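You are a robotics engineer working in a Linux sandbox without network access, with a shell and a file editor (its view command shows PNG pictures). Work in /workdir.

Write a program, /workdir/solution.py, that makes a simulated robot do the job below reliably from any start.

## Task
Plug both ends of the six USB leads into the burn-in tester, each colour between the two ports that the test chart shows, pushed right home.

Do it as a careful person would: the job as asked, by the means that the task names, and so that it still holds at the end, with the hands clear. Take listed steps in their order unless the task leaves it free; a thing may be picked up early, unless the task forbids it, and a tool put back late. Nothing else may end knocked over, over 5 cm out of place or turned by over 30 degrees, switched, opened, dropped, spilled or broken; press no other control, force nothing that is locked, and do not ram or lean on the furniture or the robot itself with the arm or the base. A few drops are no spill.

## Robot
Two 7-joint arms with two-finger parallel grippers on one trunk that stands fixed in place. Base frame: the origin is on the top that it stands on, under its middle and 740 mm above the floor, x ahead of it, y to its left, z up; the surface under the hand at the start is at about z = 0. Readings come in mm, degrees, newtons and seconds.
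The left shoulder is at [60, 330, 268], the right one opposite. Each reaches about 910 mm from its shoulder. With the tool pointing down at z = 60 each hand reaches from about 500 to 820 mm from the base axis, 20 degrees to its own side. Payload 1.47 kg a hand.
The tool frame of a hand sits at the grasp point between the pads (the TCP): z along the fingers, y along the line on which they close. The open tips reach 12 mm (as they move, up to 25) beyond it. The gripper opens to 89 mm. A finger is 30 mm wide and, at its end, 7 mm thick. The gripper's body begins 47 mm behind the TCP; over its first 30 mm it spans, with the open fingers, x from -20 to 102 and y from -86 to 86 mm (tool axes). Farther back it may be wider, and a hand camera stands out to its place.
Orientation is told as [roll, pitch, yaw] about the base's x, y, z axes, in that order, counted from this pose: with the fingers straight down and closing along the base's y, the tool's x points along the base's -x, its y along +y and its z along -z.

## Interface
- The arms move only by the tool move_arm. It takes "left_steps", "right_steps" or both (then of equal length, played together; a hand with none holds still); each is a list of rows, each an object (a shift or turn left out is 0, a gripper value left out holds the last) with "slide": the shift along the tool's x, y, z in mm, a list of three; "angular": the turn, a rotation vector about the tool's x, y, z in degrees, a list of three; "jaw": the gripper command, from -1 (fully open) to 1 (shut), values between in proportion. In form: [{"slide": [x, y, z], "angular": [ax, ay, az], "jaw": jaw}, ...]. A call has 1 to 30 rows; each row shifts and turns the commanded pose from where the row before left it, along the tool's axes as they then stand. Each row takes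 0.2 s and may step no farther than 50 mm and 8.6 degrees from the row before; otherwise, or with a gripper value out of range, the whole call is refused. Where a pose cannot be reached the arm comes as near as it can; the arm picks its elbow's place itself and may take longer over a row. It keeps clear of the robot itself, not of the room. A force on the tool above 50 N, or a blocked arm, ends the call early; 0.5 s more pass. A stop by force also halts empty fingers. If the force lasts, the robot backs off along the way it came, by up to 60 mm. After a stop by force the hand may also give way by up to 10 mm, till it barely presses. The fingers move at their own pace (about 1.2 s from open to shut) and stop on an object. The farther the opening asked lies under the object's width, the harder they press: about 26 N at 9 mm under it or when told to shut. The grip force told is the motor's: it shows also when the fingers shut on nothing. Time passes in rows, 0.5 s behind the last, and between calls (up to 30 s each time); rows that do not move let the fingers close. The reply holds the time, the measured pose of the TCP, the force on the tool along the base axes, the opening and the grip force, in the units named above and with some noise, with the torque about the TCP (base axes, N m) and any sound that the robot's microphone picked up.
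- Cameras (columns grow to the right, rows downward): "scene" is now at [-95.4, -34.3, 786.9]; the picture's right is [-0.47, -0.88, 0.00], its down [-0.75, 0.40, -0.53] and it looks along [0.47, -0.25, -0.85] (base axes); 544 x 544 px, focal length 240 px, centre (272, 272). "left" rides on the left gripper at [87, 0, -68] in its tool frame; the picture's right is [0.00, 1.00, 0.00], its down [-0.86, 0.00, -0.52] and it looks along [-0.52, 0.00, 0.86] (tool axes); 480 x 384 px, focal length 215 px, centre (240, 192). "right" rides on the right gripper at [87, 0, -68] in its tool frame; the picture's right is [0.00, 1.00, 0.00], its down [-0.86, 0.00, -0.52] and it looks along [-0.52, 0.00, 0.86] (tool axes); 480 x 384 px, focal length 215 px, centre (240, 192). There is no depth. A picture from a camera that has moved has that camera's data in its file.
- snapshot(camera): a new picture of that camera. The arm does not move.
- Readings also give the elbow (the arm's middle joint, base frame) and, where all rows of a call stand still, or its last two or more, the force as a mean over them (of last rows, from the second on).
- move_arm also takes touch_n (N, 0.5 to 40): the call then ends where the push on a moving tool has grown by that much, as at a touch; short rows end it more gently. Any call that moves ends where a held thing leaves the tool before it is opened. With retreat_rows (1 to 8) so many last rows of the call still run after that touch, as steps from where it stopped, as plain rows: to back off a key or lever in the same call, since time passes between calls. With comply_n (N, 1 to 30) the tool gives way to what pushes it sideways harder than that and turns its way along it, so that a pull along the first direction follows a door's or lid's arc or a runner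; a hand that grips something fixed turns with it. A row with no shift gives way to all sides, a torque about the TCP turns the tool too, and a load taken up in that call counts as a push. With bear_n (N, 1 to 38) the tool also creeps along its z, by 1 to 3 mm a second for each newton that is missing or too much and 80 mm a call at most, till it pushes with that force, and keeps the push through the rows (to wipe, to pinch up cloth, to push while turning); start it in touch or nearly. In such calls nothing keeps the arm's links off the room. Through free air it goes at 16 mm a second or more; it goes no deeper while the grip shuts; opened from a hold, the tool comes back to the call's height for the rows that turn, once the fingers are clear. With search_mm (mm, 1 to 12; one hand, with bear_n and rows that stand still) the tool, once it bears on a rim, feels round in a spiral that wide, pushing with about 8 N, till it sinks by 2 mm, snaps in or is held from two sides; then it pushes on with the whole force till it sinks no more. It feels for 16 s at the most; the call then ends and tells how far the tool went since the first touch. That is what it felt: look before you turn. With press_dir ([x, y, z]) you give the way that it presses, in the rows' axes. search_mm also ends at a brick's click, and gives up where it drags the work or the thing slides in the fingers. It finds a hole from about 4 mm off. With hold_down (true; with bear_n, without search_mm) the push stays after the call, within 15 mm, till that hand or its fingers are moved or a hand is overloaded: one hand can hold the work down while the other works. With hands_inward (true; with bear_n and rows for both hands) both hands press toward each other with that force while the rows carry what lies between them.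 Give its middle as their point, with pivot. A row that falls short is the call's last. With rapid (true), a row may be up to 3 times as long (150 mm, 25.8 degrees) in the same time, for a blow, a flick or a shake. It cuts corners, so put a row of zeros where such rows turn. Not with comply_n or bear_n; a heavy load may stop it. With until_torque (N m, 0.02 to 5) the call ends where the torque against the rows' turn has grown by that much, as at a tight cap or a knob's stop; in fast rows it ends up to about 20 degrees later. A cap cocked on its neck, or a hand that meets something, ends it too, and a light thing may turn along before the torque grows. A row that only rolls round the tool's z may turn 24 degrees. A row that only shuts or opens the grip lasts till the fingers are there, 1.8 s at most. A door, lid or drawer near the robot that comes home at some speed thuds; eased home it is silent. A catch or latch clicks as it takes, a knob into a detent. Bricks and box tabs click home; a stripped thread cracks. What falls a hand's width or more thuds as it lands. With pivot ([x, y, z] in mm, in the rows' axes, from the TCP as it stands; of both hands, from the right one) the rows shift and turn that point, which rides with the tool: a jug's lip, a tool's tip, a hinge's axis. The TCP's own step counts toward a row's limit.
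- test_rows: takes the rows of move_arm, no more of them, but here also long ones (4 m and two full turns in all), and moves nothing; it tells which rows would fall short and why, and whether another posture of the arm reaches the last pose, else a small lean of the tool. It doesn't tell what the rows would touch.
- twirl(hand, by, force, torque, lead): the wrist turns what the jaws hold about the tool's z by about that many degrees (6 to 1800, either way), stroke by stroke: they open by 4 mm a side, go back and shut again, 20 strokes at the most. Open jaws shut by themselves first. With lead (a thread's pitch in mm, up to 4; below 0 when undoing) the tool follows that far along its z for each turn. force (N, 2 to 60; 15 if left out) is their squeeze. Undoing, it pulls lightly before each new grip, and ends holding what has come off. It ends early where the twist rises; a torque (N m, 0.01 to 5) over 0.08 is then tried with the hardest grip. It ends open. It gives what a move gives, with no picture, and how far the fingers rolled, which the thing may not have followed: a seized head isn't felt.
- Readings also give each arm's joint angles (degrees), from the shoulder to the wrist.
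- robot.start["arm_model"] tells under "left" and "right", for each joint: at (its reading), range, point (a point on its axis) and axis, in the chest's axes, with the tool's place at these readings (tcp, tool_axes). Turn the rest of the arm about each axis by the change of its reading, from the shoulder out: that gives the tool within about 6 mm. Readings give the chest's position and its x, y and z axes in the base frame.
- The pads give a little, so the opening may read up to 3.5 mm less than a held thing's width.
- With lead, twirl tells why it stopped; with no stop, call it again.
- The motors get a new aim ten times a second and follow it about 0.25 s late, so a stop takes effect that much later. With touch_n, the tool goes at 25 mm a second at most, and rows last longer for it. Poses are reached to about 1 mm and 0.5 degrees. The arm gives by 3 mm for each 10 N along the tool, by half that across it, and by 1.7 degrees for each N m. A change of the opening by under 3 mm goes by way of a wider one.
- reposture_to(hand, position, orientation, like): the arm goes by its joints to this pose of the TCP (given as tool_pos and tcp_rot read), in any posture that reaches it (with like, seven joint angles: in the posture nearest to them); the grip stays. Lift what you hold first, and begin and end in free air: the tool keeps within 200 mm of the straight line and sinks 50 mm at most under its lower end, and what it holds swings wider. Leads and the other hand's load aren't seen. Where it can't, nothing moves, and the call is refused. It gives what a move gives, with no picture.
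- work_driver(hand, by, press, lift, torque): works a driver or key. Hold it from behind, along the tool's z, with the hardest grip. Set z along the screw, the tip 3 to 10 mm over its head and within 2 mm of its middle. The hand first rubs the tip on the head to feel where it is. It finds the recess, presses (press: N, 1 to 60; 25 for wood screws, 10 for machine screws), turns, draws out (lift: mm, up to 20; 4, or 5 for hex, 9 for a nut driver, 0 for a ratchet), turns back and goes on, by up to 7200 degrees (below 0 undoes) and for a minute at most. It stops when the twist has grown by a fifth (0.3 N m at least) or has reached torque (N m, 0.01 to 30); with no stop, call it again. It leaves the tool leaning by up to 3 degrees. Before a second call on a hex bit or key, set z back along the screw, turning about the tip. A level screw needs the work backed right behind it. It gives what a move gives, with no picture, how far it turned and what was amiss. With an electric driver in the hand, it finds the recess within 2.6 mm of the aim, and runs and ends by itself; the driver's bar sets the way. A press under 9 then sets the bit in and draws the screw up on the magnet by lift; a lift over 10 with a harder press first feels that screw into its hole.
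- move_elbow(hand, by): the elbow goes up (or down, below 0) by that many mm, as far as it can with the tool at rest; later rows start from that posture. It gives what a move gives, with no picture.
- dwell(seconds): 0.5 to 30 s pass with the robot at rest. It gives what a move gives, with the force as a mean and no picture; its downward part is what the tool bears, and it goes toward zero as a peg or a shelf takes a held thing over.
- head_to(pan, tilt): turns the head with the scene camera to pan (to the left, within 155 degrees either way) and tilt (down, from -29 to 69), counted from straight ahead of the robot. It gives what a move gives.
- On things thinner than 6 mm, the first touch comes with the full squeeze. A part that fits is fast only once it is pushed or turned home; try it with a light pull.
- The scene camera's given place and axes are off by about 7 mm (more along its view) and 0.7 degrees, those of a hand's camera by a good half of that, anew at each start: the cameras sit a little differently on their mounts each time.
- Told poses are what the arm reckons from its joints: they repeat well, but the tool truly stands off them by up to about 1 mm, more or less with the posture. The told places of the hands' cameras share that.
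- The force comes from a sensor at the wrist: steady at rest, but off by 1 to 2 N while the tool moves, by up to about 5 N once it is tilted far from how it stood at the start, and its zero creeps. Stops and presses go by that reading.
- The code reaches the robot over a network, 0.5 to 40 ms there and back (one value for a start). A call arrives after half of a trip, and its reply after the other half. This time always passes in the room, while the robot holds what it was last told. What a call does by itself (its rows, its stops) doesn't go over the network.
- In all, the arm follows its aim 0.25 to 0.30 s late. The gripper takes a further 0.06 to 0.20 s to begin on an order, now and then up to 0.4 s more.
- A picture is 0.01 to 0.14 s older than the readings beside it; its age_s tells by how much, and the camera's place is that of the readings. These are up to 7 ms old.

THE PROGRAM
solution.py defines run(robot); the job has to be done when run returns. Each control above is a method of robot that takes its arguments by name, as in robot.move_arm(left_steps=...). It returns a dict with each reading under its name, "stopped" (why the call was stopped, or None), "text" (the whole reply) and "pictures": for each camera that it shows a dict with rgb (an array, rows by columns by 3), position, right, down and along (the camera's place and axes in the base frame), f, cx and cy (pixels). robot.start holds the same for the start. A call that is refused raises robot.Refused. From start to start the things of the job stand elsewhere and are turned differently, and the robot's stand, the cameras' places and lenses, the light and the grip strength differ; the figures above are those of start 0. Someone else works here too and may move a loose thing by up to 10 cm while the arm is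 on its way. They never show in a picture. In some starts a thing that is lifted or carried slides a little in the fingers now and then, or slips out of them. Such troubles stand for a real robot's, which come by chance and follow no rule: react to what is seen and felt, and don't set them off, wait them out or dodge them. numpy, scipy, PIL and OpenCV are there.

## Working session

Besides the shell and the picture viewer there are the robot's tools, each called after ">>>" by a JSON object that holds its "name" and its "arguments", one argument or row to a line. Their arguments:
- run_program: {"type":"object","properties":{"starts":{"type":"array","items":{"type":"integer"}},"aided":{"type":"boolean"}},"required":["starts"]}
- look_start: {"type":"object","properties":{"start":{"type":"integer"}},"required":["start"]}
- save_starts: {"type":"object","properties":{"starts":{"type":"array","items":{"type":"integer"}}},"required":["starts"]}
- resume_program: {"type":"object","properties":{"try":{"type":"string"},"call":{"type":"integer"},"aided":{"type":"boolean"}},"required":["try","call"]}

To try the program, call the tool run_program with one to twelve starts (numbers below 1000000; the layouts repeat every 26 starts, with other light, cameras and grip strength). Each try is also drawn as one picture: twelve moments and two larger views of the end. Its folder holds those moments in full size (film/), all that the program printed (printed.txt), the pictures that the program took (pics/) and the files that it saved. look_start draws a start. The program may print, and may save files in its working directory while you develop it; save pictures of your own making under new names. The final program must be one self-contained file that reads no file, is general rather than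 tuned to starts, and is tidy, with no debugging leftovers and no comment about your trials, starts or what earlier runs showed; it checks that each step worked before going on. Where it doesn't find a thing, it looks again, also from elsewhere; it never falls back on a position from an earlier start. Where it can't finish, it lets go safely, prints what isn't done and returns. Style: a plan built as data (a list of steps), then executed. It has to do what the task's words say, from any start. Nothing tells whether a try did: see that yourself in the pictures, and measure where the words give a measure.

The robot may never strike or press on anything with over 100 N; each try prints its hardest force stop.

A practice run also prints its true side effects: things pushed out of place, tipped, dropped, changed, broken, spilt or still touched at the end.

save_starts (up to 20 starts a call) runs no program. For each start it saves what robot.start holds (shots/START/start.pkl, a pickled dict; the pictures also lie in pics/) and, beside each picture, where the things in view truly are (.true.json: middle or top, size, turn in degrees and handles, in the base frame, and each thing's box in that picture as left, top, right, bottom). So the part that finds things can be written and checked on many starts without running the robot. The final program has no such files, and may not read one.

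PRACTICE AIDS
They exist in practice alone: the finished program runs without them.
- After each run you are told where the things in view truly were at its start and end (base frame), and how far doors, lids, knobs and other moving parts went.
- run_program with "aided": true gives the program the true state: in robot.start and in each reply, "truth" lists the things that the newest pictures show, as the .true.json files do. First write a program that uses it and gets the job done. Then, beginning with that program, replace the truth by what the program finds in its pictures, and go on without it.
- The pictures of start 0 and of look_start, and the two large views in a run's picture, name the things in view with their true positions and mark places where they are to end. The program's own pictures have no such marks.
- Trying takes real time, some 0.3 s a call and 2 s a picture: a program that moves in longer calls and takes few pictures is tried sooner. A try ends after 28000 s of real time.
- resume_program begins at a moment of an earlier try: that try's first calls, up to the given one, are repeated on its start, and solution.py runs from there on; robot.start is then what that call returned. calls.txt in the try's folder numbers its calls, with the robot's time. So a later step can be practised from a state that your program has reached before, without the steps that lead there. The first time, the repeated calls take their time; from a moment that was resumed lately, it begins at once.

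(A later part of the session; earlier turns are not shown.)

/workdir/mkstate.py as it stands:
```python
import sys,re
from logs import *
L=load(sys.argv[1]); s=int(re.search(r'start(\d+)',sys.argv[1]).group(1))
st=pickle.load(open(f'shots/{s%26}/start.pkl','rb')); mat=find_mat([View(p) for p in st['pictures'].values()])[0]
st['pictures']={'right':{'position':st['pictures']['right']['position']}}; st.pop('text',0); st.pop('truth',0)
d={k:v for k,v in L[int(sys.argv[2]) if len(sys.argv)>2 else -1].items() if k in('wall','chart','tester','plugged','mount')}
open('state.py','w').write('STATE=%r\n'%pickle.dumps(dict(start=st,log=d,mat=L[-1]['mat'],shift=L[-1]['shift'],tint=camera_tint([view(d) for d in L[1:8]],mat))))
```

```bash
cd /workdir && cat src/p9_plan.py harness.py tt.sh ed.py; cat src/p4_tester.py
```

```text
# ---------------------------------------------------------------- the plan

MOST_SETBACKS = 6    # with one lead


@dataclass
class Step:
    text: str
    action: object
    arguments: tuple = ()
    work: Plugging = None    # the work that it is part of


def steps_of(work, *steps):
    return [Step(f"{work.colour} lead: {text}", *rest, work=work) for text, *rest in steps]


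def survey_steps(bench):
    return [Step("move the left arm aside", bench.left.get_ready),
            Step("find the tester", bench.find_tester),
            Step("measure the tester", bench.calibrate),
            Step("read the chart", bench.read_chart),
            Step("find the leads", bench.survey_leads)]


def fetch_steps(work):
    return steps_of(work, ("get the tester out of the way", work.make_way),
                    ("bring the slim plug within reach", work.bring_within_reach),
                    ("pick it up", work.pick_up),
                    ("give it to the left hand", work.give_to_left))


def wide_steps(work):
    return steps_of(work, ("take the hanging wide plug", work.take_wide),
                    ("bring the wide plug down", work.bring_wide_down),
                    ("push the wide plug home", work.push_home, (WIDE,)))


def slim_steps(work):
    return steps_of(work, ("take the slim plug back", work.take_slim),
                    ("push the slim plug home", work.push_home, (SLIM,)))


def recovery_steps(work):
    """After a mishap: the steps that finish a lead which the left hand still holds, or else get it back on the bench."""
    left, steps = work.left, []
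    if left.holds or work.seated or not work.in_right_hand:
        steps += steps_of(work, ("draw the right hand off", work.back_out))
    if left.holds and work.setbacks % 3:
        return steps + ([] if work.seated else wide_steps(work)) + slim_steps(work)
    if left.holds and not work.seated:
        steps += steps_of(work, ("take it from the left hand", work.take_back))
    steps += steps_of(work, ("move the left arm aside", left.park))
    if len(work.seated) == 1:
        steps += steps_of(work, ("measure the tester", work.bench.check_tester), ("unplug it", work.unplug, tuple(work.seated)))
    if len(work.seated) == 1 or left.holds or work.in_right_hand:
        steps += steps_of(work, ("lay it down", work.lay_down))
    return steps + steps_of(work, ("measure the tester", work.bench.check_tester))


def lead_order(bench, works):
    """The loose leads: the uncovered and the upper ones first, and from the tester outward."""
    waiting, order = [colour for colour in bench.loose if works[colour].setbacks < MOST_SETBACKS], []

    def rank(colour):
        lead = bench.leads.get(colour)
        if lead is None:
            return works[colour].setbacks // 2, 2, 0, 0
        others = [bench.leads[other] for other in waiting if other != colour and other in bench.leads]
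        hemmed_in = any(finger_room(upright_grips(lead.plug(SLIM))[0], 18, other.discs()) <= 0 for other in others)
        gap, along = lead.gap_to(bench.room.tester), bench.room.tester.into(lead.path.mean(0))[0]
        covered = gap <= works[colour].wanted_gap
        return works[colour].setbacks // 2, covered, sum(lead.lies_under(other) for other in others) + 1.5 * hemmed_in, -along if covered else gap

    while waiting:
        order.append(min(waiting, key=rank))
        waiting.remove(order[-1])
    return order


def check_ports(bench, works):
    """Looks whether the ports that should be filled are so."""
    views = bench.check_tester()
    empty = [tuple(place[:2]) for view in views for place in match_marks(view, bench.room.tester, 2)[0]]
    NOTE('empty', [place for place in empty if abs(place[1]) < 30])
    for work in works.values():
        missing = {kind for kind in work.seated if empty.count(work.port_place(kind)) > len(views) / 2}
        if missing:
            work.note_unplugged(*missing)
            raise Unplugged(work)


def job_steps(bench, works):
    steps = []
    for colour in lead_order(bench, works):
        steps += fetch_steps(works[colour]) + wide_steps(works[colour]) + slim_steps(works[colour])
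    return steps + [Step("put the tester back", put_tester_back, (bench,)), Step("check the ports", check_ports, (bench, works))]


def execute(plan, robot):
    """Does the steps, taking each off the plan. Gives what kept one from being done, or None."""
    while plan:
        TAG[0] = plan[0].text
        try:
            plan[0].action(*plan[0].arguments)
        except (Trouble, robot.Refused) as trouble:
            print(f"{plan[0].text}: {trouble}"[:130], robot.n)
            return trouble
        del plan[0]
    return None


def run(robot):
    robot = Spy(robot)
    bench = Bench(robot)
    works = {colour: Plugging(bench, colour) for colour in COLOURS}
    plan = survey_steps(bench)
    if all(execute(plan, robot) for _ in range(3)):
        print("Not done: no lead is plugged in.")
        return
    plan = job_steps(bench, works)
    for _ in range(20):
        trouble = execute(plan, robot)
        if trouble is None:
            break
        work = trouble.work if isinstance(trouble, Unplugged) else plan[0].work
        if work:
            work.note_setback(trouble)
        plan = (recovery_steps(work) if work else []) + job_steps(bench, works)
    for colour in bench.loose:
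        print(f"Not done: the {colour} lead is not plugged in at both ends.")
    if bench.home and bench.home.gap(bench.room.tester)[0] > 40:
        print("Not done: the tester is not back in its place.")
import pickle, time, traceback
np.set_printoptions(precision=1, suppress=True, linewidth=200)
LOG=[]; TRUTH={}; TAG=['']
class Spy:
    def __init__(s, r): s.r=r; s.start=r.start; s.Refused=r.Refused; s.note(r.start); s.t=0
    def note(s, d):
        for t in d.get('truth',[]) or []: TRUTH[t['name']]=t
        s.t=d.get('time_s',getattr(s,'t',0))
    def __getattr__(s, n):
        f=getattr(s.r,n)
        def g(**k):
            d=f(**k); s.note(d); s.last=d; s.n=s.__dict__.get('n',0)+1
            if 'right_tool_pos' in d:
                with open('trace.txt','a') as o: print(s.n,round(s.t,1),TAG[0],n,{a:(len(b) if 'steps' in a else np.round(np.float64(b),1).tolist()) for a,b in k.items() if a not in('hand','press_dir')},'->',d['right_tool_pos'],d['right_tcp_rot'],'q',[round(a) for a in d['right_joint angles']],'F',d.get('right_mean force',d['right_wrist_force']),'w',d['right_width'],*(('L',d['left_tool_pos'],d['left_wrist_force'],d['left_width'],[round(a) for a in d['left_joint angles']]) if 'left_steps' in k or k.get('hand')=='left' else ()),d.get('heard',''),d.get('stopped') or '',{a:b for a,b in d.items() if not a.startswith(('left','right','chest','head','text','truth','pictures','time_s','stopped','heard'))} or '',file=o)
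            if d.get('stopped') and 'as much as was asked' not in d['stopped'] and 'search_mm' not in k: print('  STOP',round(s.t),n,d['stopped'][:150],d.get('right_tool_pos'),[round(a) for a in d.get('right_joint angles',[])],d.get('right_wrist_force'))
            if n=='reposture_to' and np.abs(np.array(d[k['hand']+'_joint angles'])-k['like']).max()>25: print('  REPOSTURE off',np.round(k['like']),np.round(d[k['hand']+'_joint angles']))
            return d
        return g
_look=Arm.look
def _logged(self):
    v=_look(self); d=self.robot.last
    room=self.room; P=lambda p:None if p is None else (p.p,p.R)
    LOG.append(dict(pictures={'right':dict(d['pictures']['right'],rgb=None)},truth=d.get('truth'),cam='right',tag=TAG[0]+' %d'%self.robot.t,reply={k:x for k,x in self.reply.items() if k.startswith('right')},
        shift=self.camera_shift,mount=self.mount,free=np.packbits(v.free>0),tester=P(room.tester),chart=P(room.chart),wall=room.wall_y,mat=room.mat,plugged=list(room.plugged)))
    v.index=len(LOG)-1
    with open('log.pkls','ab') as f: pickle.dump(LOG[-1],f)
    return v
Arm.look=_logged
def tr(*keys):
    for n,t in TRUTH.items():
        if any(k in n for k in keys) and 'lead' not in n: print('   T',n,t['centre'],t.get('yaw'),t.get('tilt'),t.get('foot_top_z'))
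def resumed(robot):
    """Bench from an earlier run's log (embedded by mkstate.py)."""
    S=pickle.loads(STATE); robot=Spy(robot); now=robot.dwell(seconds=.5); robot.start=S['start']
    b=Bench.__new__(Bench); b.robot=robot; d=S['log']
    b.room=Room(S['mat'],0.,Pose(*d['chart']),Pose(*d['tester']),d['plugged']); b.mat=S['mat']
    b.arm=Arm(robot,b.room); b.arm.reply=now; b.arm.aim=b.arm.pose; b.arm.mount=d['mount']
    b.left=LeftHand(b.arm); b.tint=S['tint']; b.arm.camera_shift=S['shift']; b.home=None; b.loose=list(COLOURS); b.leads={}; b.stirred=set(COLOURS)
    b.columns={(c,k):k.labels.index(l) for k,ls in ((WIDE,'123456'),(SLIM,'CAEBFD')) for c,l in zip(COLOURS,ls)}
    return b
def NOTE(*a):
    with open('notes.txt','a') as o: print(*a,file=o)
def ERR(c,k,P):
    g=TRUTH.pop(f'{c} {k.name} plug',None)
    return g and str(P.into(g['centre'])-(-(k.body[0]-k.shell[0])/2,0,0))+' t%s'%g.get('tilt')
SQ=[26]; PEEK=lambda arm:''
#!/bin/bash
# tt.sh RUN from to
awk -v a=$2 -v b=$3 '$1>=a && $1<=b' runs/$1/trace.txt | sed -E -e "s/^([0-9]+) [0-9.]+ .* (move_arm|reposture_to|dwell) /\1 \2 /; s/'position.*'like'/like/; s/'//g; s/([0-9])\.[0-9]+/\1/g; s/, /,/g; s/move_arm //; s/right_steps: /R/; s/left_steps: /L/; s/reposture_to/RP/; s/\{stops so far.*//" | cut -c1-${4:-170}
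import glob
def sub(name,*pairs):
    f,=glob.glob('/workdir/src/%s*.py'%name) if '.' not in name else ['/workdir/'+name]; s=open(f).read()
    for a,b in zip(pairs[::2],pairs[1::2]):
        if isinstance(a,tuple): i=s.index(a[0]); j=s.index(a[1],i) if a[1] else len(s); s=s[:i]+b+s[j:]
        else:
            assert s.count(a)==1,(name,s.count(a),a[:60]); s=s.replace(a,b)
    open(f,'w').write(s)
# ---------------------------------------------------------------- seeing the tester, the chart and the bench

# The strokes of the tester's labels, about each label's middle.
GLYPHS = {
    "1": ([(-4.5, 4.8), (0.3, 7.3), (0.3, -7)], [(-4.2, -7.1), (4.8, -7.1)]),
    "2": ([(-4.2, 4.7), (-2.7, 7), (0, 7.6), (3, 6.8), (4, 4.2), (2.7, 1.2), (-3, -3.5), (-4.7, -7), (4.7, -7)],),
    "3": ([(-4.2, 5), (-2.5, 7.2), (0, 7.6), (3, 6.8), (3.8, 4.2), (2.5, 1.5), (-0.8, 0.4), (2.8, -0.7), (4.2, -3.5),
           (3, -6.5), (0, -7.3), (-3, -6.6), (-4.5, -4.3)],),
    "4": ([(2.5, -7), (2.5, 7.3), (1.6, 7.3), (-5.3, -3.5), (5.5, -3.5)],),
    "5": ([(4, 7.4), (-3.6, 7.4), (-4.1, 0.8), (0.5, 1.8), (3.5, 0.5), (4.5, -2.5), (3.3, -6.2), (0, -7.3), (-3, -6.6), (-4.3, -4.6)],),
    "6": ([(3.8, 5.5), (2.5, 7.2), (0, 7.6), (-3, 6), (-4.3, 1), (-4, -4), (-2.3, -6.7), (0, -7.3), (3, -6.2), (4.2, -2.8),
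           (3.2, 0.5), (0.3, 1.6), (-3.8, -0.8)],),
    "A": ([(-5.8, -7), (-0.1, 7.3), (1.2, 7.3), (6.8, -7)], [(-3.5, -2.7), (4.5, -2.7)]),
    "B": ([(-5.2, 0.3), (3, 0.3), (5.3, 2), (5.7, 4.5), (4.5, 6.7), (2, 7.5), (-5.2, 7.5), (-5.2, -7.1), (3, -7.1), (5.7, -6),
           (6.6, -3.4), (5.6, -0.8), (3, 0.3)],),
    "C": ([(6.3, 4.8), (4.2, 7), (0.7, 7.7), (-3, 6.7), (-5.5, 3.8), (-6.2, 0), (-5.5, -3.6), (-3, -6.4), (0.7, -7.3),
           (4.3, -6.5), (6.6, -4)],),
    "D": ([(-5.5, 7.4), (-5.5, -7.1), (0.5, -7.1), (3.8, -6), (5.9, -3.3), (6.5, 0.2), (5.9, 3.6), (3.8, 6.3), (0.5, 7.4), (-5.5, 7.4)],),
    "E": ([(5.5, 7.4), (-5, 7.4), (-5, -7.1), (6, -7.1)], [(-5, 0.3), (4.8, 0.3)]),
    "F": ([(5.2, 7.4), (-4.5, 7.4), (-4.5, -7)], [(-4.5, -0.6), (4.9, -0.6)]),
}
LABEL_ROW = 45.0


def face_grid(scale, margin=0.0):
    """Points of the tester's top, `scale` to the mm."""
    half = TESTER_SIZE[:2] / 2 + margin
    return grid(np.arange(-half[0], half[0] + 1e-6, 1 / scale), np.arange(-half[1], half[1] + 1e-6, 1 / scale))


def draw_face(scale, blur):
    """The ink on the tester's top, on `face_grid(scale)`."""
    fine = 8
    ink = np.zeros((int(TESTER_SIZE[1]) * fine + 1, int(TESTER_SIZE[0]) * fine + 1), np.uint8)

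    def pixels(points):
        return np.round((np.array(points) + TESTER_SIZE[:2] / 2) * fine).astype(np.int32)

    for kind in (WIDE, SLIM):
        half = np.array(kind.shell[1:]) / 2 + 0.6
        for u, label in zip(PORT_COLUMNS, kind.labels):
            strokes = [pixels(np.array(stroke) + (u, np.sign(kind.row) * LABEL_ROW)) for stroke in GLYPHS[label]]
            cv2.polylines(ink, strokes, False, 255, int(3.1 * fine))
            cv2.rectangle(ink, pixels((u, kind.row) - half).tolist(), pixels((u, kind.row) + half).tolist(), 255, -1)
    every = int(round(fine / scale))
    return np.ascontiguousarray(cv2.GaussianBlur(ink.astype(np.float32) / 255, (0, 0), blur * fine)[::every, ::every])


COARSE_FACE, FINE_FACE = draw_face(0.5, 2.0), draw_face(2, 0.6)


def inkiness(rgb, size):
    """0 on a plain ground and toward 1 on dark marks narrower than `size` pixels."""
    light = rgb.max(2)
    ground = cv2.morphologyEx(cv2.blur(light, (3, 3)), cv2.MORPH_CLOSE, np.ones((size, size), np.uint8))
    return np.clip(1 - (light + 8) / (ground + 8), 0, 1)


def peak(scores):
    """The best score and its column and row, to a fraction of a pixel."""
    _, best, _, (c, r) = cv2.minMaxLoc(scores)
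    place = np.array([c, r], float)
    if 0 < c < scores.shape[1] - 1 and 0 < r < scores.shape[0] - 1:
        for axis, (a, b) in enumerate(((scores[r, c - 1], scores[r, c + 1]), (scores[r - 1, c], scores[r + 1, c]))):
            place[axis] += 0.5 * (b - a) / max(2 * best - a - b, 1e-6)
    return best, place


def search_tester(view, centre, reach, headings):
    """The tester's rough pose within reach of a place, and how well it matches (0 to 1)."""
    span = np.arange(-reach - 130, reach + 130.1, 2.0)
    points = grid(span + centre[0], span + centre[1], TESTER_SIZE[2])
    ink = cv2.GaussianBlur(inkiness(view.sample(points), 7) * cv2.erode(view.sample(points, view.free), np.ones((5, 5))), (0, 0), 0.8)
    middle, found = (len(span) - 1) / 2, []
    for angle in headings:
        turned = cv2.warpAffine(ink, cv2.getRotationMatrix2D((middle, middle), float(angle), 1), ink.shape)
        turned[::7, ::7] += 0.05    # keeps blank stretches from matching by chance
        score, place = peak(cv2.matchTemplate(turned, COARSE_FACE, cv2.TM_CCOEFF_NORMED))
        offset = turn(Z, angle) @ np.r_[(place - middle) * 2 + TESTER_SIZE[:2] / 2, 0]
        found.append((Pose(offset + (centre[0], centre[1], TESTER_SIZE[2]), turn(Z, angle)), score))
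    return max(found, key=lambda pair: pair[1])


def match_marks(view, tester, reach):
    """Labels and ports found within reach of where they should be: their places on the tester and their pixels."""
    scale, margin = 2, 12
    points = tester.out(face_grid(scale, margin))
    ink, shown = inkiness(view.sample(points), 19), view.shows(points)
    places, pixels = [], []
    for u in PORT_COLUMNS:
        for v, half_u, half_v in ((LABEL_ROW, 11, 11), (-LABEL_ROW, 11, 11), (WIDE.row, 10, 6), (SLIM.row, 9, 5)):
            c, r = int((u - half_u + 120) * scale), int((v - half_v + 60) * scale)
            w, h, spare = 2 * half_u * scale + 1, 2 * half_v * scale + 1, reach * scale
            c1, r1 = c + margin * scale, r + margin * scale
            if not shown[r1:r1 + h, c1:c1 + w].all():
                continue
            window = ink[r1 - spare:r1 + h + spare, c1 - spare:c1 + w + spare]
            score, place = peak(cv2.matchTemplate(window, FINE_FACE[r:r + h, c:c + w], cv2.TM_CCOEFF_NORMED))
            if score > (0.78 if half_v > 10 else 0.88) and np.abs(place - spare).max() < spare and window.max() > 0.3:
                places.append((u, v, 0.0))
                pixels.append(view.project(tester.out(np.r_[(u, v) + (place - spare) / scale, 0])))
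    return np.reshape(places, (-1, 3)), np.reshape(pixels, (-1, 2))


def fit_tester(views, tester, mount=None):
    """Refines the tester's pose on its marks, and the camera's mount with it if one is given.

    Gives the pose, the mount and the number of marks that agree.
    """
    free_mount, agree = mount is not None, 0
    for reach in (8, 3):
        marks = [match_marks(view, tester, reach) for view in views]
        if sum(len(places) for places, _ in marks) < 4:
            return tester, mount, 0

        def misses(x):
            pose = tester.nudged(x[:6])
            if free_mount:
                for view in views:
                    view.pose = view.told.nudged(x[6:])
            return np.concatenate([view.project(pose.out(places)) - pixels for view, (places, pixels) in zip(views, marks)])

        def residuals(x):
            pose = tester.nudged(x[:6])
            upright = np.r_[(pose.p[2] - TESTER_SIZE[2] - 0.3) / 0.8, pose.R[:2, 2] / 0.006]
            return np.r_[misses(x).ravel() / 0.3, upright, x[6:] / np.repeat([4.0, 0.5], 3)[:len(x) - 6]]

        x = least_squares(residuals, np.r_[np.zeros(6), mount if free_mount else []], loss="soft_l1", f_scale=1.5).x
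        agree = int((norm(misses(x)) < 1.2).sum())
        tester, mount = tester.nudged(x[:6]), x[6:] if free_mount else None
    return tester, mount, agree
```

```bash
cd /workdir && cat src/p6b_plugs.py; cat logs.py; cat t_c.py; ls runs | tail -20
```

```text
# ---------------------------------------------------------------- seeing a plug
# A plug's pose has its origin where the shell leaves the body, x toward the tip and y across the width.

def box_edges(size, middle, skip_rear=False):
    """Points along a box's edges, with the normals of the two faces that meet there."""
    rows, half = [], np.array(size) / 2
    for along, (a, b) in zip((X, Y, Z), ((Y, Z), (X, Z), (X, Y))):
        count = max(1, round(size @ along / 3))
        for first, second in ((s * a, t * b) for s in (-1, 1) for t in (-1, 1)):
            if not (skip_rear and first[0] < 0):
                rows += [(middle * X + half * (first + second + k * along), first, second) for k in (np.arange(count) * 2 + 1) / count - 1]
    return np.float32(rows).transpose(1, 0, 2)


class PlugShape:
    def __init__(self, kind):
        length = kind.body[0]
        body, shell = box_edges(np.array(kind.body) - 2, -length / 2), box_edges(kind.shell, kind.shell[0] / 2, True)
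        self.kind, self.on_body = kind, np.r_[np.ones(body.shape[1]), np.zeros(shell.shape[1])].astype(np.float32)
        self.points, self.first, self.second = np.concatenate([body, shell], 1)
        self.tail = np.float32([(-length - d, 0, 0) for d in (2.5, 5, 7.5, 10)])
        self.radii = np.float32(np.r_[self.on_body, np.repeat([3.0, 2.8, 2.6, 2.4], 2)])    # of the edges and the tail
        self.girth = len(self.points) / 2 + 8
        self.core = np.float32([(-length * a, kind.body[1] * b, 0) for a in (0.15, 0.38, 0.62, 0.85) for b in (-0.3, 0, 0.3)])


SHAPES = {kind: PlugShape(kind) for kind in (WIDE, SLIM)}


class Evidence:
    """A picture prepared for judging poses of a plug of one colour."""

    def __init__(self, view, like, contrast=0.35):
        self.view, self.like, self.contrast = view, like, contrast    # the contrast that makes half an edge
        image = np.dstack([np.log(view.rgb + 12), like]).astype(np.float32)
        self.images = {reach: cv2.GaussianBlur(image, (0, 0), 0.6 * reach) for reach in (3.0, 1.7, 1.0)}

    def score(self, shape, places, axes, reach):
        """For each pose, how well its edges and its colour agree with the picture, about 0 to 1."""
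        view = self.view
        axes, places = (view.pose.R.T @ axes).astype(np.float32), view.pose.into(places).astype(np.float32)
        eye = -np.einsum("ni,nij->nj", places, axes)

        def project(points):
            local = axes @ points.T + places[..., None]
            return (local[:, 0] + 1j * local[:, 1]) * (np.float32(view.f) / local[:, 2]) + np.complex64(complex(*view.centre))

        def read(image, pixels):
            return cv2.remap(image, np.ascontiguousarray(pixels, np.complex64).view(np.float32).reshape(*pixels.shape, 2), None, cv2.INTER_LINEAR)

        a, b = ((eye @ n.T - (shape.points * n).sum(1)) / norm(eye)[:, None] for n in (shape.first, shape.second))
        pixels, tail = project(shape.points), project(shape.tail)
        run = project(shape.points + np.cross(shape.first, shape.second)) - pixels
        scale, across = np.float32(view.f) / places[:, 2:], 1j * np.exp(1j * np.angle(tail[:, :1] - tail[:, -1:]))
        sides = np.tile(np.hstack([across, -across]), len(shape.tail))
        outline, length, on_body = (np.hstack([part, np.ones(sides.shape, np.float32)])
                                    for part in (a * b < 0, np.minimum(np.abs(run) / scale, 1), shape.on_body + 0 * a))
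        crease = np.hstack([ramp(np.minimum(a, b), 0.12, 0.35), np.zeros(sides.shape, np.float32)])
        outward = np.hstack([1j * np.sign(a) * run / (np.abs(run) + 1e-6), sides])
        pixels = np.hstack([pixels, tail.repeat(2, 1)]) + outward * outline * scale * shape.radii
        step = read(self.images[reach], pixels - reach * outward) - read(self.images[reach], pixels + reach * outward)
        contrast = np.sqrt(np.einsum("nki,nki->nk", step[..., :3], step[..., :3]))
        edge = contrast / (contrast + self.contrast)
        agreement = outline * (edge - 0.3 + on_body * (0.5 * step[..., 3] - 0.1)) + 0.5 * crease * (edge - 0.25)
        core = project(shape.core)
        filled = 0.4 + (np.sqrt(read(self.like, core)) - 0.4) * read(view.free, core)
        return ((0.15 * outline + (agreement - 0.15 * outline) * read(view.free, pixels)) * length).sum(1) / shape.girth + 0.25 * filled.mean(1)


def plug_places(evidence, points, count):
    """Those of a block of points (planes, rows, columns) that the pictures show inside a plug-sized spot."""
    answers, flat = [], points.reshape(-1, *points.shape[2:])
    for item in evidence:
        scale = item.view.f / norm(points.mean((0, 1, 2)) - item.view.pose.p)
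        spot = cv2.GaussianBlur(item.like, (0, 0), 4.5 * scale) - 0.6 * cv2.GaussianBlur(item.like, (0, 0), 14 * scale)
        answers.append(np.where(item.view.shows(flat), item.view.sample(flat, spot), 0.15).reshape(points.shape[:3]))
    answer = 0.3 * np.min(answers, 0) + 0.7 * np.mean(answers, 0)
    peaks = (answer == ndimage.maximum_filter(answer, 7)) & (answer > max(0.16, 0.6 * answer.max()))
    return points[peaks][np.argsort(-answer[peaks])][:count]


def lowest_point(kind, places, axes):
    """The height of the lowest corner for poses of a plug."""
    rise = axes[..., 2, :]
    return places[..., 2] + np.minimum(-rise[..., 0] * kind.body[0] - np.abs(rise) @ kind.body, rise[..., 0] * kind.shell[0] - np.abs(rise) @ kind.shell) / 2


def climb(merit, kind, places, axes, stages, freedom=np.ones(6)):
    """Improves poses by ever finer random trials; a stage is (poses kept, rounds, mm, pixels). Gives the best and its merit."""
    random, middle, trials = np.random.default_rng(0), kind.body[0] * 0.4, 48
    centres, merits = places - axes[..., 0] * middle, merit(places, axes, stages[0][3])
    shares = np.log(9.5 / np.arange(1, 10))
    for keep, rounds, mm, reach in stages:
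        chosen, merits = [], merits.copy()
        while len(chosen) < keep and merits.max() > -9:
            chosen.append(np.argmax(merits))
            merits[(np.abs(np.einsum("nij,ij->nj", axes, axes[chosen[-1]])).min(1) > np.cos(mm / 5)) & (axes[..., 0] @ axes[chosen[-1], :, 0] > 0)
                   & (norm(centres - centres[chosen[-1]]) < 2 * mm)] = -10
        centres, axes = centres[chosen], axes[chosen]
        spread = np.tile(np.diag(mm * freedom * (1, 1, 1, 0.1, 0.07, 0.07) + 1e-6) ** 2, (len(chosen), 1, 1))
        for _ in range(rounds):
            moves = random.normal(size=(len(chosen), trials, 6)) @ np.linalg.cholesky(spread).transpose(0, 2, 1)
            turned = (axes[:, None] @ Rotation.from_rotvec(moves[..., 3:].reshape(-1, 3)).as_matrix().reshape(-1, trials, 3, 3)).reshape(-1, 3, 3)
            shifted = (centres[:, None] + moves[..., :3] @ axes.transpose(0, 2, 1)).reshape(-1, 3)
            order = np.argsort(-merit(shifted + turned[..., 0] * middle, turned, reach).reshape(-1, trials))
            best = np.take_along_axis(moves, order[:, :len(shares), None], 1)
            move = shares @ best / shares.sum()
            spread = 0.6 * spread + 0.4 * np.einsum("k,nki,nkj->nij", shares / shares.sum(), best, best)
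            centres, axes = centres + np.einsum("nij,nj->ni", axes, move[:, :3]), axes @ Rotation.from_rotvec(move[:, 3:]).as_matrix()
        merits = merit(centres + axes[..., 0] * middle, axes, reach)
    i = np.argmax(merits)
    return Pose(centres[i] + axes[i, :, 0] * middle, axes[i]), float(merits[i])


def plug_turns(dips, rolls):
    return np.array([turn(Z, yaw) @ turn(Y, dip) @ turn(X, roll) for dip, every in dips for yaw in range(0, 360, every) for roll in rolls])


LYING = plug_turns(((-25, 30), (0, 15), (25, 20), (50, 30), (75, 60)), (-45, 0, 45, 90))


def plug_merit(evidence, kind, flatness):
    """A function that judges poses of a plug by those pictures that show it. `flatness` is the bonus for lying flat."""
    def merit(places, axes, reach):
        low, probes = lowest_point(kind, places, axes) + 1, places[None, ::1 + len(places) // 50]
        showing = [item for item in evidence if item.view.shows(probes).any()] or evidence
        shares = [norm(item.view.pose.p - places[0]) ** -2 for item in showing]
        return np.average([item.score(SHAPES[kind], places, axes, reach) for item in showing], 0, shares) \
            - 0.03 * np.maximum(-low - 1, 0) - 0.03 * ramp(low, 1, 5) - flatness * np.tanh(4 * norm(axes[:, :2, 2]))
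    return merit


def find_plug(evidence, kind, spots, turns, flatness):
    """A plug with the middle of its body near one of some spots: its pose, z upward, and its merit."""
    if not len(spots):
        return None, 0.0
    axes = np.tile(turns, (len(spots), 1, 1))
    places = spots.repeat(len(turns), 0) + axes[..., 0] * kind.body[0] / 2
    pose, best = climb(plug_merit(evidence, kind, flatness), kind, places, axes, ((24, 6, 2.5, 3.0), (12, 12, 1.4, 1.7), (6, 18, 0.8, 1.0)))
    return (pose if pose.R[2, 2] > 0 else pose @ Pose(R=turn(X, 180))), best


def find_hanging_plug(evidence, expected):
    """The wide plug that hangs about plumb near an expected pose: its pose and its merit."""
    fits = plug_merit(evidence, WIDE, 0.0)

    def merit(places, axes, reach):
        far = norm(expected.into(places) / (14, 24, 18))
        return fits(places, axes, reach) - 0.1 * ramp(norm(axes[:, :2, 0]), 0.08, 0.4) - 0.08 * ramp(far, 0.6, 2)

    near, span = expected.out(-WIDE.body[0] / 2 * X), np.arange(-60, 61, 2.0)
    spots = plug_places(evidence, np.stack([near + grid(span, span, z) for z in np.arange(-30, 41, 2.0)]), 3) - WIDE.body[0] / 2 * Z
    places = np.r_[expected.out(list(product(range(-9, 10, 3), range(-21, 22, 3), range(-15, 16, 3)))), spots]
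    turns = np.array([turn(Z, twist) @ expected.R for twist in (-50, -25, 0, 25, 50)])
    pose, best = climb(merit, WIDE, places.repeat(len(turns), 0), np.tile(turns, (len(places), 1, 1)), ((40, 6, 1.6, 1.7), (12, 12, 1.2, 1.7), (6, 18, 0.8, 1.0)))
    return (pose if pose.R[:, 2] @ expected.R[:, 2] > 0 else pose @ Pose(R=turn(X, 180))), best


import pickle,glob
from lib import *
def load(prefix):
    run=sorted(glob.glob('runs/%s'%prefix) or glob.glob('runs/%s*'%prefix))[-1]; L=[]
    with open(run+'/log.pkls','rb') as f:
        while True:
            try: L.append(pickle.load(f))
            except EOFError: break
    files=sorted(glob.glob(run+'/pics/*_right.png'),key=lambda f:int(f.split('/')[-1].split('_')[0]))[-len(L):]
    for d,f in zip(L,files):
        if d['pictures']['right']['rgb'] is None: d['pictures']['right']=Lazy(d['pictures']['right'],file=f)
    return L
class Lazy(dict):
    def __getitem__(s,k): return cv2.imread(s.get('file'))[...,::-1].copy() if k=='rgb' else s.get(k)
def view(d,mount=None):
    v=View(d['pictures']['right'],d['shift'],d['mount'] if mount is None else mount)
    v.free=np.unpackbits(d['free']).reshape(384,480).astype(np.float32); return v
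def room(d):
    r=Room(d.get('mat',np.array([d['chart'][0][0]-186,d['wall']+347,0])),0.,Pose(*d['chart']),d['tester'] and Pose(*d['tester']),d['plugged']); return r
def save(f,im): cv2.imwrite(f,np.clip(im[...,::-1] if im.ndim==3 else im,0,255).astype(np.uint8))
np.set_printoptions(precision=1, suppress=True, linewidth=200)
import pickle,sys,why,mock
import solution as S
from solution import *
def bench(n):
    D=pickle.load(open('tmp/layout%d.pkl'%n,'rb')); b=Bench(mock.Mock(S,pickle.load(open('shots/%d/start.pkl'%n,'rb'))))
    b.room.tester,b.room.chart,b.room.floor=Pose(*D['tester']),Pose(*D['chart']),0.; b.leads={c:Lead(*p) for c,p in D['paths'].items()}; b.stirred=set()
    b.columns={(c,k):k.labels.index(l) for k,ls in ((S.WIDE,'123456'),(S.SLIM,'CAEBFD')) for c,l in zip(S.COLOURS,ls)}; return b
if __name__=='__main__':
    b=bench(0); b.arm.grip(0); T=b.room.tester; print(b.mat)
    for sh in (-100,100):
        for w in carry_ways(b,T@Pose(sh*X)): print(sh,w.detail,why.why(S,b.arm,w.pose,w.legs))
        for tilt in (15,30,45):
            P=np.array([b.left.posture(end_grips(t,(tilt,0),18,up)[0]) for t in (T,T@Pose(sh*X)) for up in (0,220)]); c,r=b.left.model.balls(P,0); d=(replace(b.room,tester=None).distance(c)-r)[:,WRIST_BALLS]
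            print(tilt,np.degrees(P[:,3]).round(),d.min(1).round(),d.argmin(1))
def at(run,call):
    """offline Bench in the state of a run at a call"""
    import re,logs
    n=int(run.split('start')[1]); b=bench(n%26); R=b.robot; b.left.get_ready()
    lines=[l for l in open('runs/%s/trace.txt'%run) if int(l.split()[0])<=call]; l=lines[-1]; t=float(l.split()[1])
    d=[d for d in logs.load(run) if int(d['tag'].split()[-1])<=t][-1]
    b.room.tester,b.room.chart,b.room.plugged,b.room.mat=Pose(*d['tester']),Pose(*d['chart']),d['plugged'],d['mat']; b.mat=d['mat']
    R.q['right']=np.radians(eval(re.search(r' q (\[.*?\])',l).group(1))); R.w['right']=float(re.search(r' w ([\d.]+)',l).group(1)); R.aim['right']=R.K['right'].pose(R.q['right'])
    b.arm.reply=R.reply(); b.arm.aim=b.arm.pose; return b
028_start5
029_start0
029_start3
029_start6
029_start7
030_start0
030_start4
030_start9
031_start104
031_start105
031_start107
031_start110
031_start114
031_start115
031_start116
031_start117
031_start120
031_start124
032_start3
033_start117
```

```bash
cd /workdir && cat exp.py | head -50; cat runs/033_start117/printed.txt | cut -c1-200 | head -40
```

```text
def run(robot):
    b=resumed(robot); a=b.arm
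    for s,g in (([-11,5,63,115,105,-18,-55],[-5,-47,3,119,16,81,152]),([2,14,65,107,113,-38,-80],[-20,-52,20,117,32,86,151]),([37,-29,-14,130,118,-8,79],[-10,-47,6,119,19,82,151])):
        s,g=np.radians(s),np.radians(g)
        for part in (.1,.2,.3,.4,.5,.7,1):
            try: a.take_posture(s)
            except Trouble as e: NOTE(e); break
            q=s+part*(g-s); p0=a.posture
            if a.turn_joints(q): NOTE('ok',part,np.degrees(q).round(),np.degrees(a.posture-q).round(),np.degrees(p0-s).round())
```

```bash
cd /workdir && for r in 104 116; do echo == $r; cut -c1-150 runs/031_start$r/printed.txt | head -30; grep -v '^  ' runs/031_start$r/notes.txt | cut -c1-170; done
```

```text
== 104
red lead: get the tester out of the way: there is no place for the tester 470
red lead: get the tester out of the way: there is no place for the tester 494
red lead: get the tester out of the way: there is no place for the tester 521
red lead: get the tester out of the way: there is no place for the tester 548
red lead: get the tester out of the way: there is no place for the tester 575
red lead: get the tester out of the way: there is no place for the tester 602
Not done: the red lead is not plugged in at both ends.
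blue lying 0.68 [ 0.8 -0.3  0.6] t90
blue hang 0.53 [-0.5  1.1 -1. ] t1 [ -3. -10.   7.] 17
blue take 0 30
blue held [-0.5 -0.4 -0.8] t1
blue wide 3.2 11.8 ['snap'] [-0.3  0.9]
blue held [ 0.  -0.4 -0.6] t1
blue slim -0.6 6.7 ['snap'] [-0.2 -9.4]
white lying 0.59 [ 0.1 -0.5  1.5] t90
white hang 0.42 [-1.   0.6 -0.9] t2 [-3. -7.  8.] 11
white take 0 30
white held [-0.1 -0.5 -0.9] t3
white wide 0.0 25.6 [] [7.1 2.3]
white held [-0.3 -0.2 -0.7] t1
white slim -0.4 15.8 [] [-10.   -6.1]
green lying 0.68 [1.  0.3 0.6] t90
green hang 0.59 [-0.8  1.4  0.4] t2 [ 0. -6.  0.] 6
green take 0 30
green held [-1.   0.7 -0.3] t1
green wide 3.9 13.4 ['snap'] [-0.5 -4.1]
green held [ 1.2 -0.6 -0.9] t3
green slim -1.3 5.5 ['snap'] [-1.3 -6.8]
yellow drag 2.8 [ 353. -619.   26.] [ 0.  0. -1.] [ 0. 60.  0.] -> [ 311. -573.    4.] call 259
yellow lying 0.67 [ 0.  -0.4  1.1] t90
yellow hang 0.49 [-0.3  1.3 -2.5] t1 [ -1. -10.   5.] 18
yellow take 0 30
yellow held [-0.1 -0.2 -1.8] t2
yellow wide 0.3 12.3 ['snap'] [-2.7 -2.9]
yellow held [ 0.9  0.1 -0.4] t1
yellow slim 0.1 7.0 ['snap'] [ 0.7 -5. ]
slide [-24.  75.   0.] [False  True] (27, 20, -15)
slid [-1.2  6.7 -0.1] 0
black lying 0.68 [ 1.3 -0.1  1.3] t90
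black hang 0.64 [-1.1  0.6  0.9] t2 [-0.  6.  0.] 32
black take 0 30
black held None
black wide 0.6 12.2 ['snap'] [ 0.3 -0.8]
black held [-368.9   74.4  -40.4] t36
black slim -0.2 6.1 ['snap'] [-0.3  0.4]
slide [ 18. -75.   0.] [ True False] (27, 20, -15)
slid [-4.   1.7 -0.4] 1
empty [(np.float64(-19.0), np.float64(-24.0)), (np.float64(57.0), np.float64(24.0)), (np.float64(95.0), np.float64(-24.0)), (np.float64(-19.0), np.float64(-24.0)), (np.fl
== 116
  STOP 308 move_arm stopped in row 13 (right hand): the held thing left the tool; the commanded pose is now the measured one [265.0, 14.8, 141.8] [34,
white lead: pick it up: the arm was stopped (stopped in row 13 (right hand): the held thing left the tool; the commanded pose is n 175
yellow lead: bring the slim plug within reach: the slim plug stays out of reach 380
yellow lead: bring the slim plug within reach: the slim plug stays out of reach 752
slide [-11. -28.  -0.] [ True False] (27, 20, -15)
slid [-6.4  1.3  0. ] 1
red lying 0.61 [0.5 0.1 2.2] t90
red hang 0.58 [-1.5  0.4  0.1] t1 [-0. -3.  2.] 6
red take 0 18
red held [-0.3  0.4 -8.9] t1
red wide -0.4 14.3 [] [ 4.6 14. ]
red held [-0.4  0.1  0.6] t1
red slim -0.1 6.9 ['snap'] [-0.6 -0.5]
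white lying 0.52 [1.  0.5 0.7] t90
yellow drag 12.8 [ 203. -331.   30.] [-0.4  0.2 -0.9] [ 0. 20.  0.] -> [ 202. -310.    4.] call 210
yellow drag 12.3 [ 203. -311.   30.] [-0.4  0.2 -0.9] [20.  0.  0.] -> [ 221. -310.    4.] call 239
yellow drag 12.3 [ 223. -311.   30.] [-0.3  0.2 -0.9] [-40.  40.   0.] -> [ 182. -270.    4.] call 266
yellow drag 12.3 [ 183. -270.   30.] [-0.3  0.3 -0.9] [ 0. 20.  0.] -> [ 181. -249.    4.] call 301
yellow drag 2.4 [ 205. -267.   30.] [-0.3  0.3 -0.9] [  0. -20.   0.] -> [ 182. -269.    4.] call 342
yellow drag 12.3 [ 184. -269.   30.] [-0.3  0.3 -0.9] [ 0. 20.  0.] -> [ 183. -248.    4.] call 377
black lying 0.55 [0.2 0.  1.9] t88
black hang 0.51 [-1.6  0.7 -0.2] t2 [ -1.  12. -13.] 46
black take 180 30
black held [-1.3  0.1 -0.1] t1
black wide 3.5 11.8 ['snap'] [0.1 0.3]
black held [-372.9   73.9  -39.3] t35
black slim 0.3 6.2 ['snap'] [-0.2 -1.9]
yellow drag 1.5 [ 206. -266.   30.] [-0.3  0.3 -0.9] [  0. -20.   0.] -> [ 183. -267.    4.] call 541
yellow drag 12.3 [ 185. -268.   30.] [-0.3  0.3 -0.9] [ 0. 20.  0.] -> [ 184. -247.    4.] call 576
yellow drag 12.3 [ 185. -248.   30.] [-0.3  0.3 -0.9] [-20.  20.   0.] -> [ 164. -227.    4.] call 642
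yellow drag 12.3 [ 167. -229.   26.] [ 0.  0. -1.] [-20.  20.   0.] -> [ 144. -206.    4.] call 678
yellow drag 12.3 [ 145. -207.   30.] [-0.3  0.3 -0.9] [ 20. -20.   0.] -> [ 164. -226.    4.] call 714
yellow drag 12.3 [ 167. -229.   26.] [ 0.  0. -1.] [-20.  20.   0.] -> [ 144. -207.    4.] call 749
white lying 0.52 [0.3 0.4 1.4] t90
white hang 0.34 [-1.7 -0.6 -0.7] t2 [ -3. -10.   9.] 19
white take 0 30
white held [-1.7 -0.1 -0.8] t2
white wide 0.9 11.6 ['snap'] [0.2 0.6]
white held [-0.5 -0.1  0.4] t0
white slim 0.2 6.7 ['snap'] [-0.4 -0.5]
green lying 0.62 [0.4 0.2 1.6] t90
green hang 0.53 [-2.2  1.1  0.2] t2 [ 3. -8.  0.] 13
green take 0 30
green held [-2.1 -0.   0.3] t0
green wide 1.1 12.7 ['snap'] [-0.9 -0.7]
green held [0.6 0.6 0. ] t1
green slim -1.2 5.7 ['snap'] [-0.5 -0.3]
blue drag 12.3 [ 190. -370.   30.] [-0.4 -0.  -0.9] [  0. -20.   0.] -> [ 189. -390.    4.] call 921
blue drag 1.1 [ 265. -372.   26.] [ 0.  0. -1.] [  0. -20.   0.] -> [ 187. -400.    4.] call 950
blue drag 1.1 [ 264. -383.   26.] [ 0.  0. -1.] [80.  0.  0.] -> [ 265. -396.    4.] call 986
blue lying 0.58 [ 0.6 -0.2  1.2] t90
blue hang 0.45 [-1.3 -0.2 -0.7] t3 [ 1. -9. -2.] 24
blue take 0 30
blue held [-0.1 -0.1 -1.6] t1
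blue wide 3.6 11.4 ['snap'] [0.4 1. ]
blue held [ 0.9  0.3 -0.6] t1
blue slim -0.6 7.6 ['snap'] [-0.9  2.3]
yellow drag 2.4 [ 241. -285.   27.] [-0.1 -0.1 -1. ] [  0. -60.   0.] -> [ 214. -328.    4.] call 1114
yellow drag 1.1 [ 241. -345.   27.] [-0.  -0.1 -1. ] [  0. -20.   0.] -> [ 212. -351.    4.] call 1150
yellow drag 12.3 [ 211. -356.   30.] [-0.4  0.2 -0.9] [ 60. -20.   0.] -> [ 270. -375.    4.] call 1181
yellow drag 12.3 [ 274. -377.   26.] [ 0.  0. -1.] [ 40. -20.   0.] -> [ 310. -396.    4.] call 1210
yellow lying 0.62 [1.2 0.1 1.3] t90
yellow hang 0.45 [-1.3  0.4 -0.1] t1 [-1. -5.  5.] 19
yellow take 0 30
yellow held [-1.6 -0.3  0.4] t1
yellow wide 3.5 11.5 ['snap'] [ 0.2 -0.6]
yellow held [ 2.   0.  -0.9] t0
yellow slim -2.5 5.5 ['snap'] [-0.8 -1.6]
slide [ 7. 22. -0.] [False False] (27, 20, -15)
slid [-0.1  0.4 -0.2] 0
empty []
```

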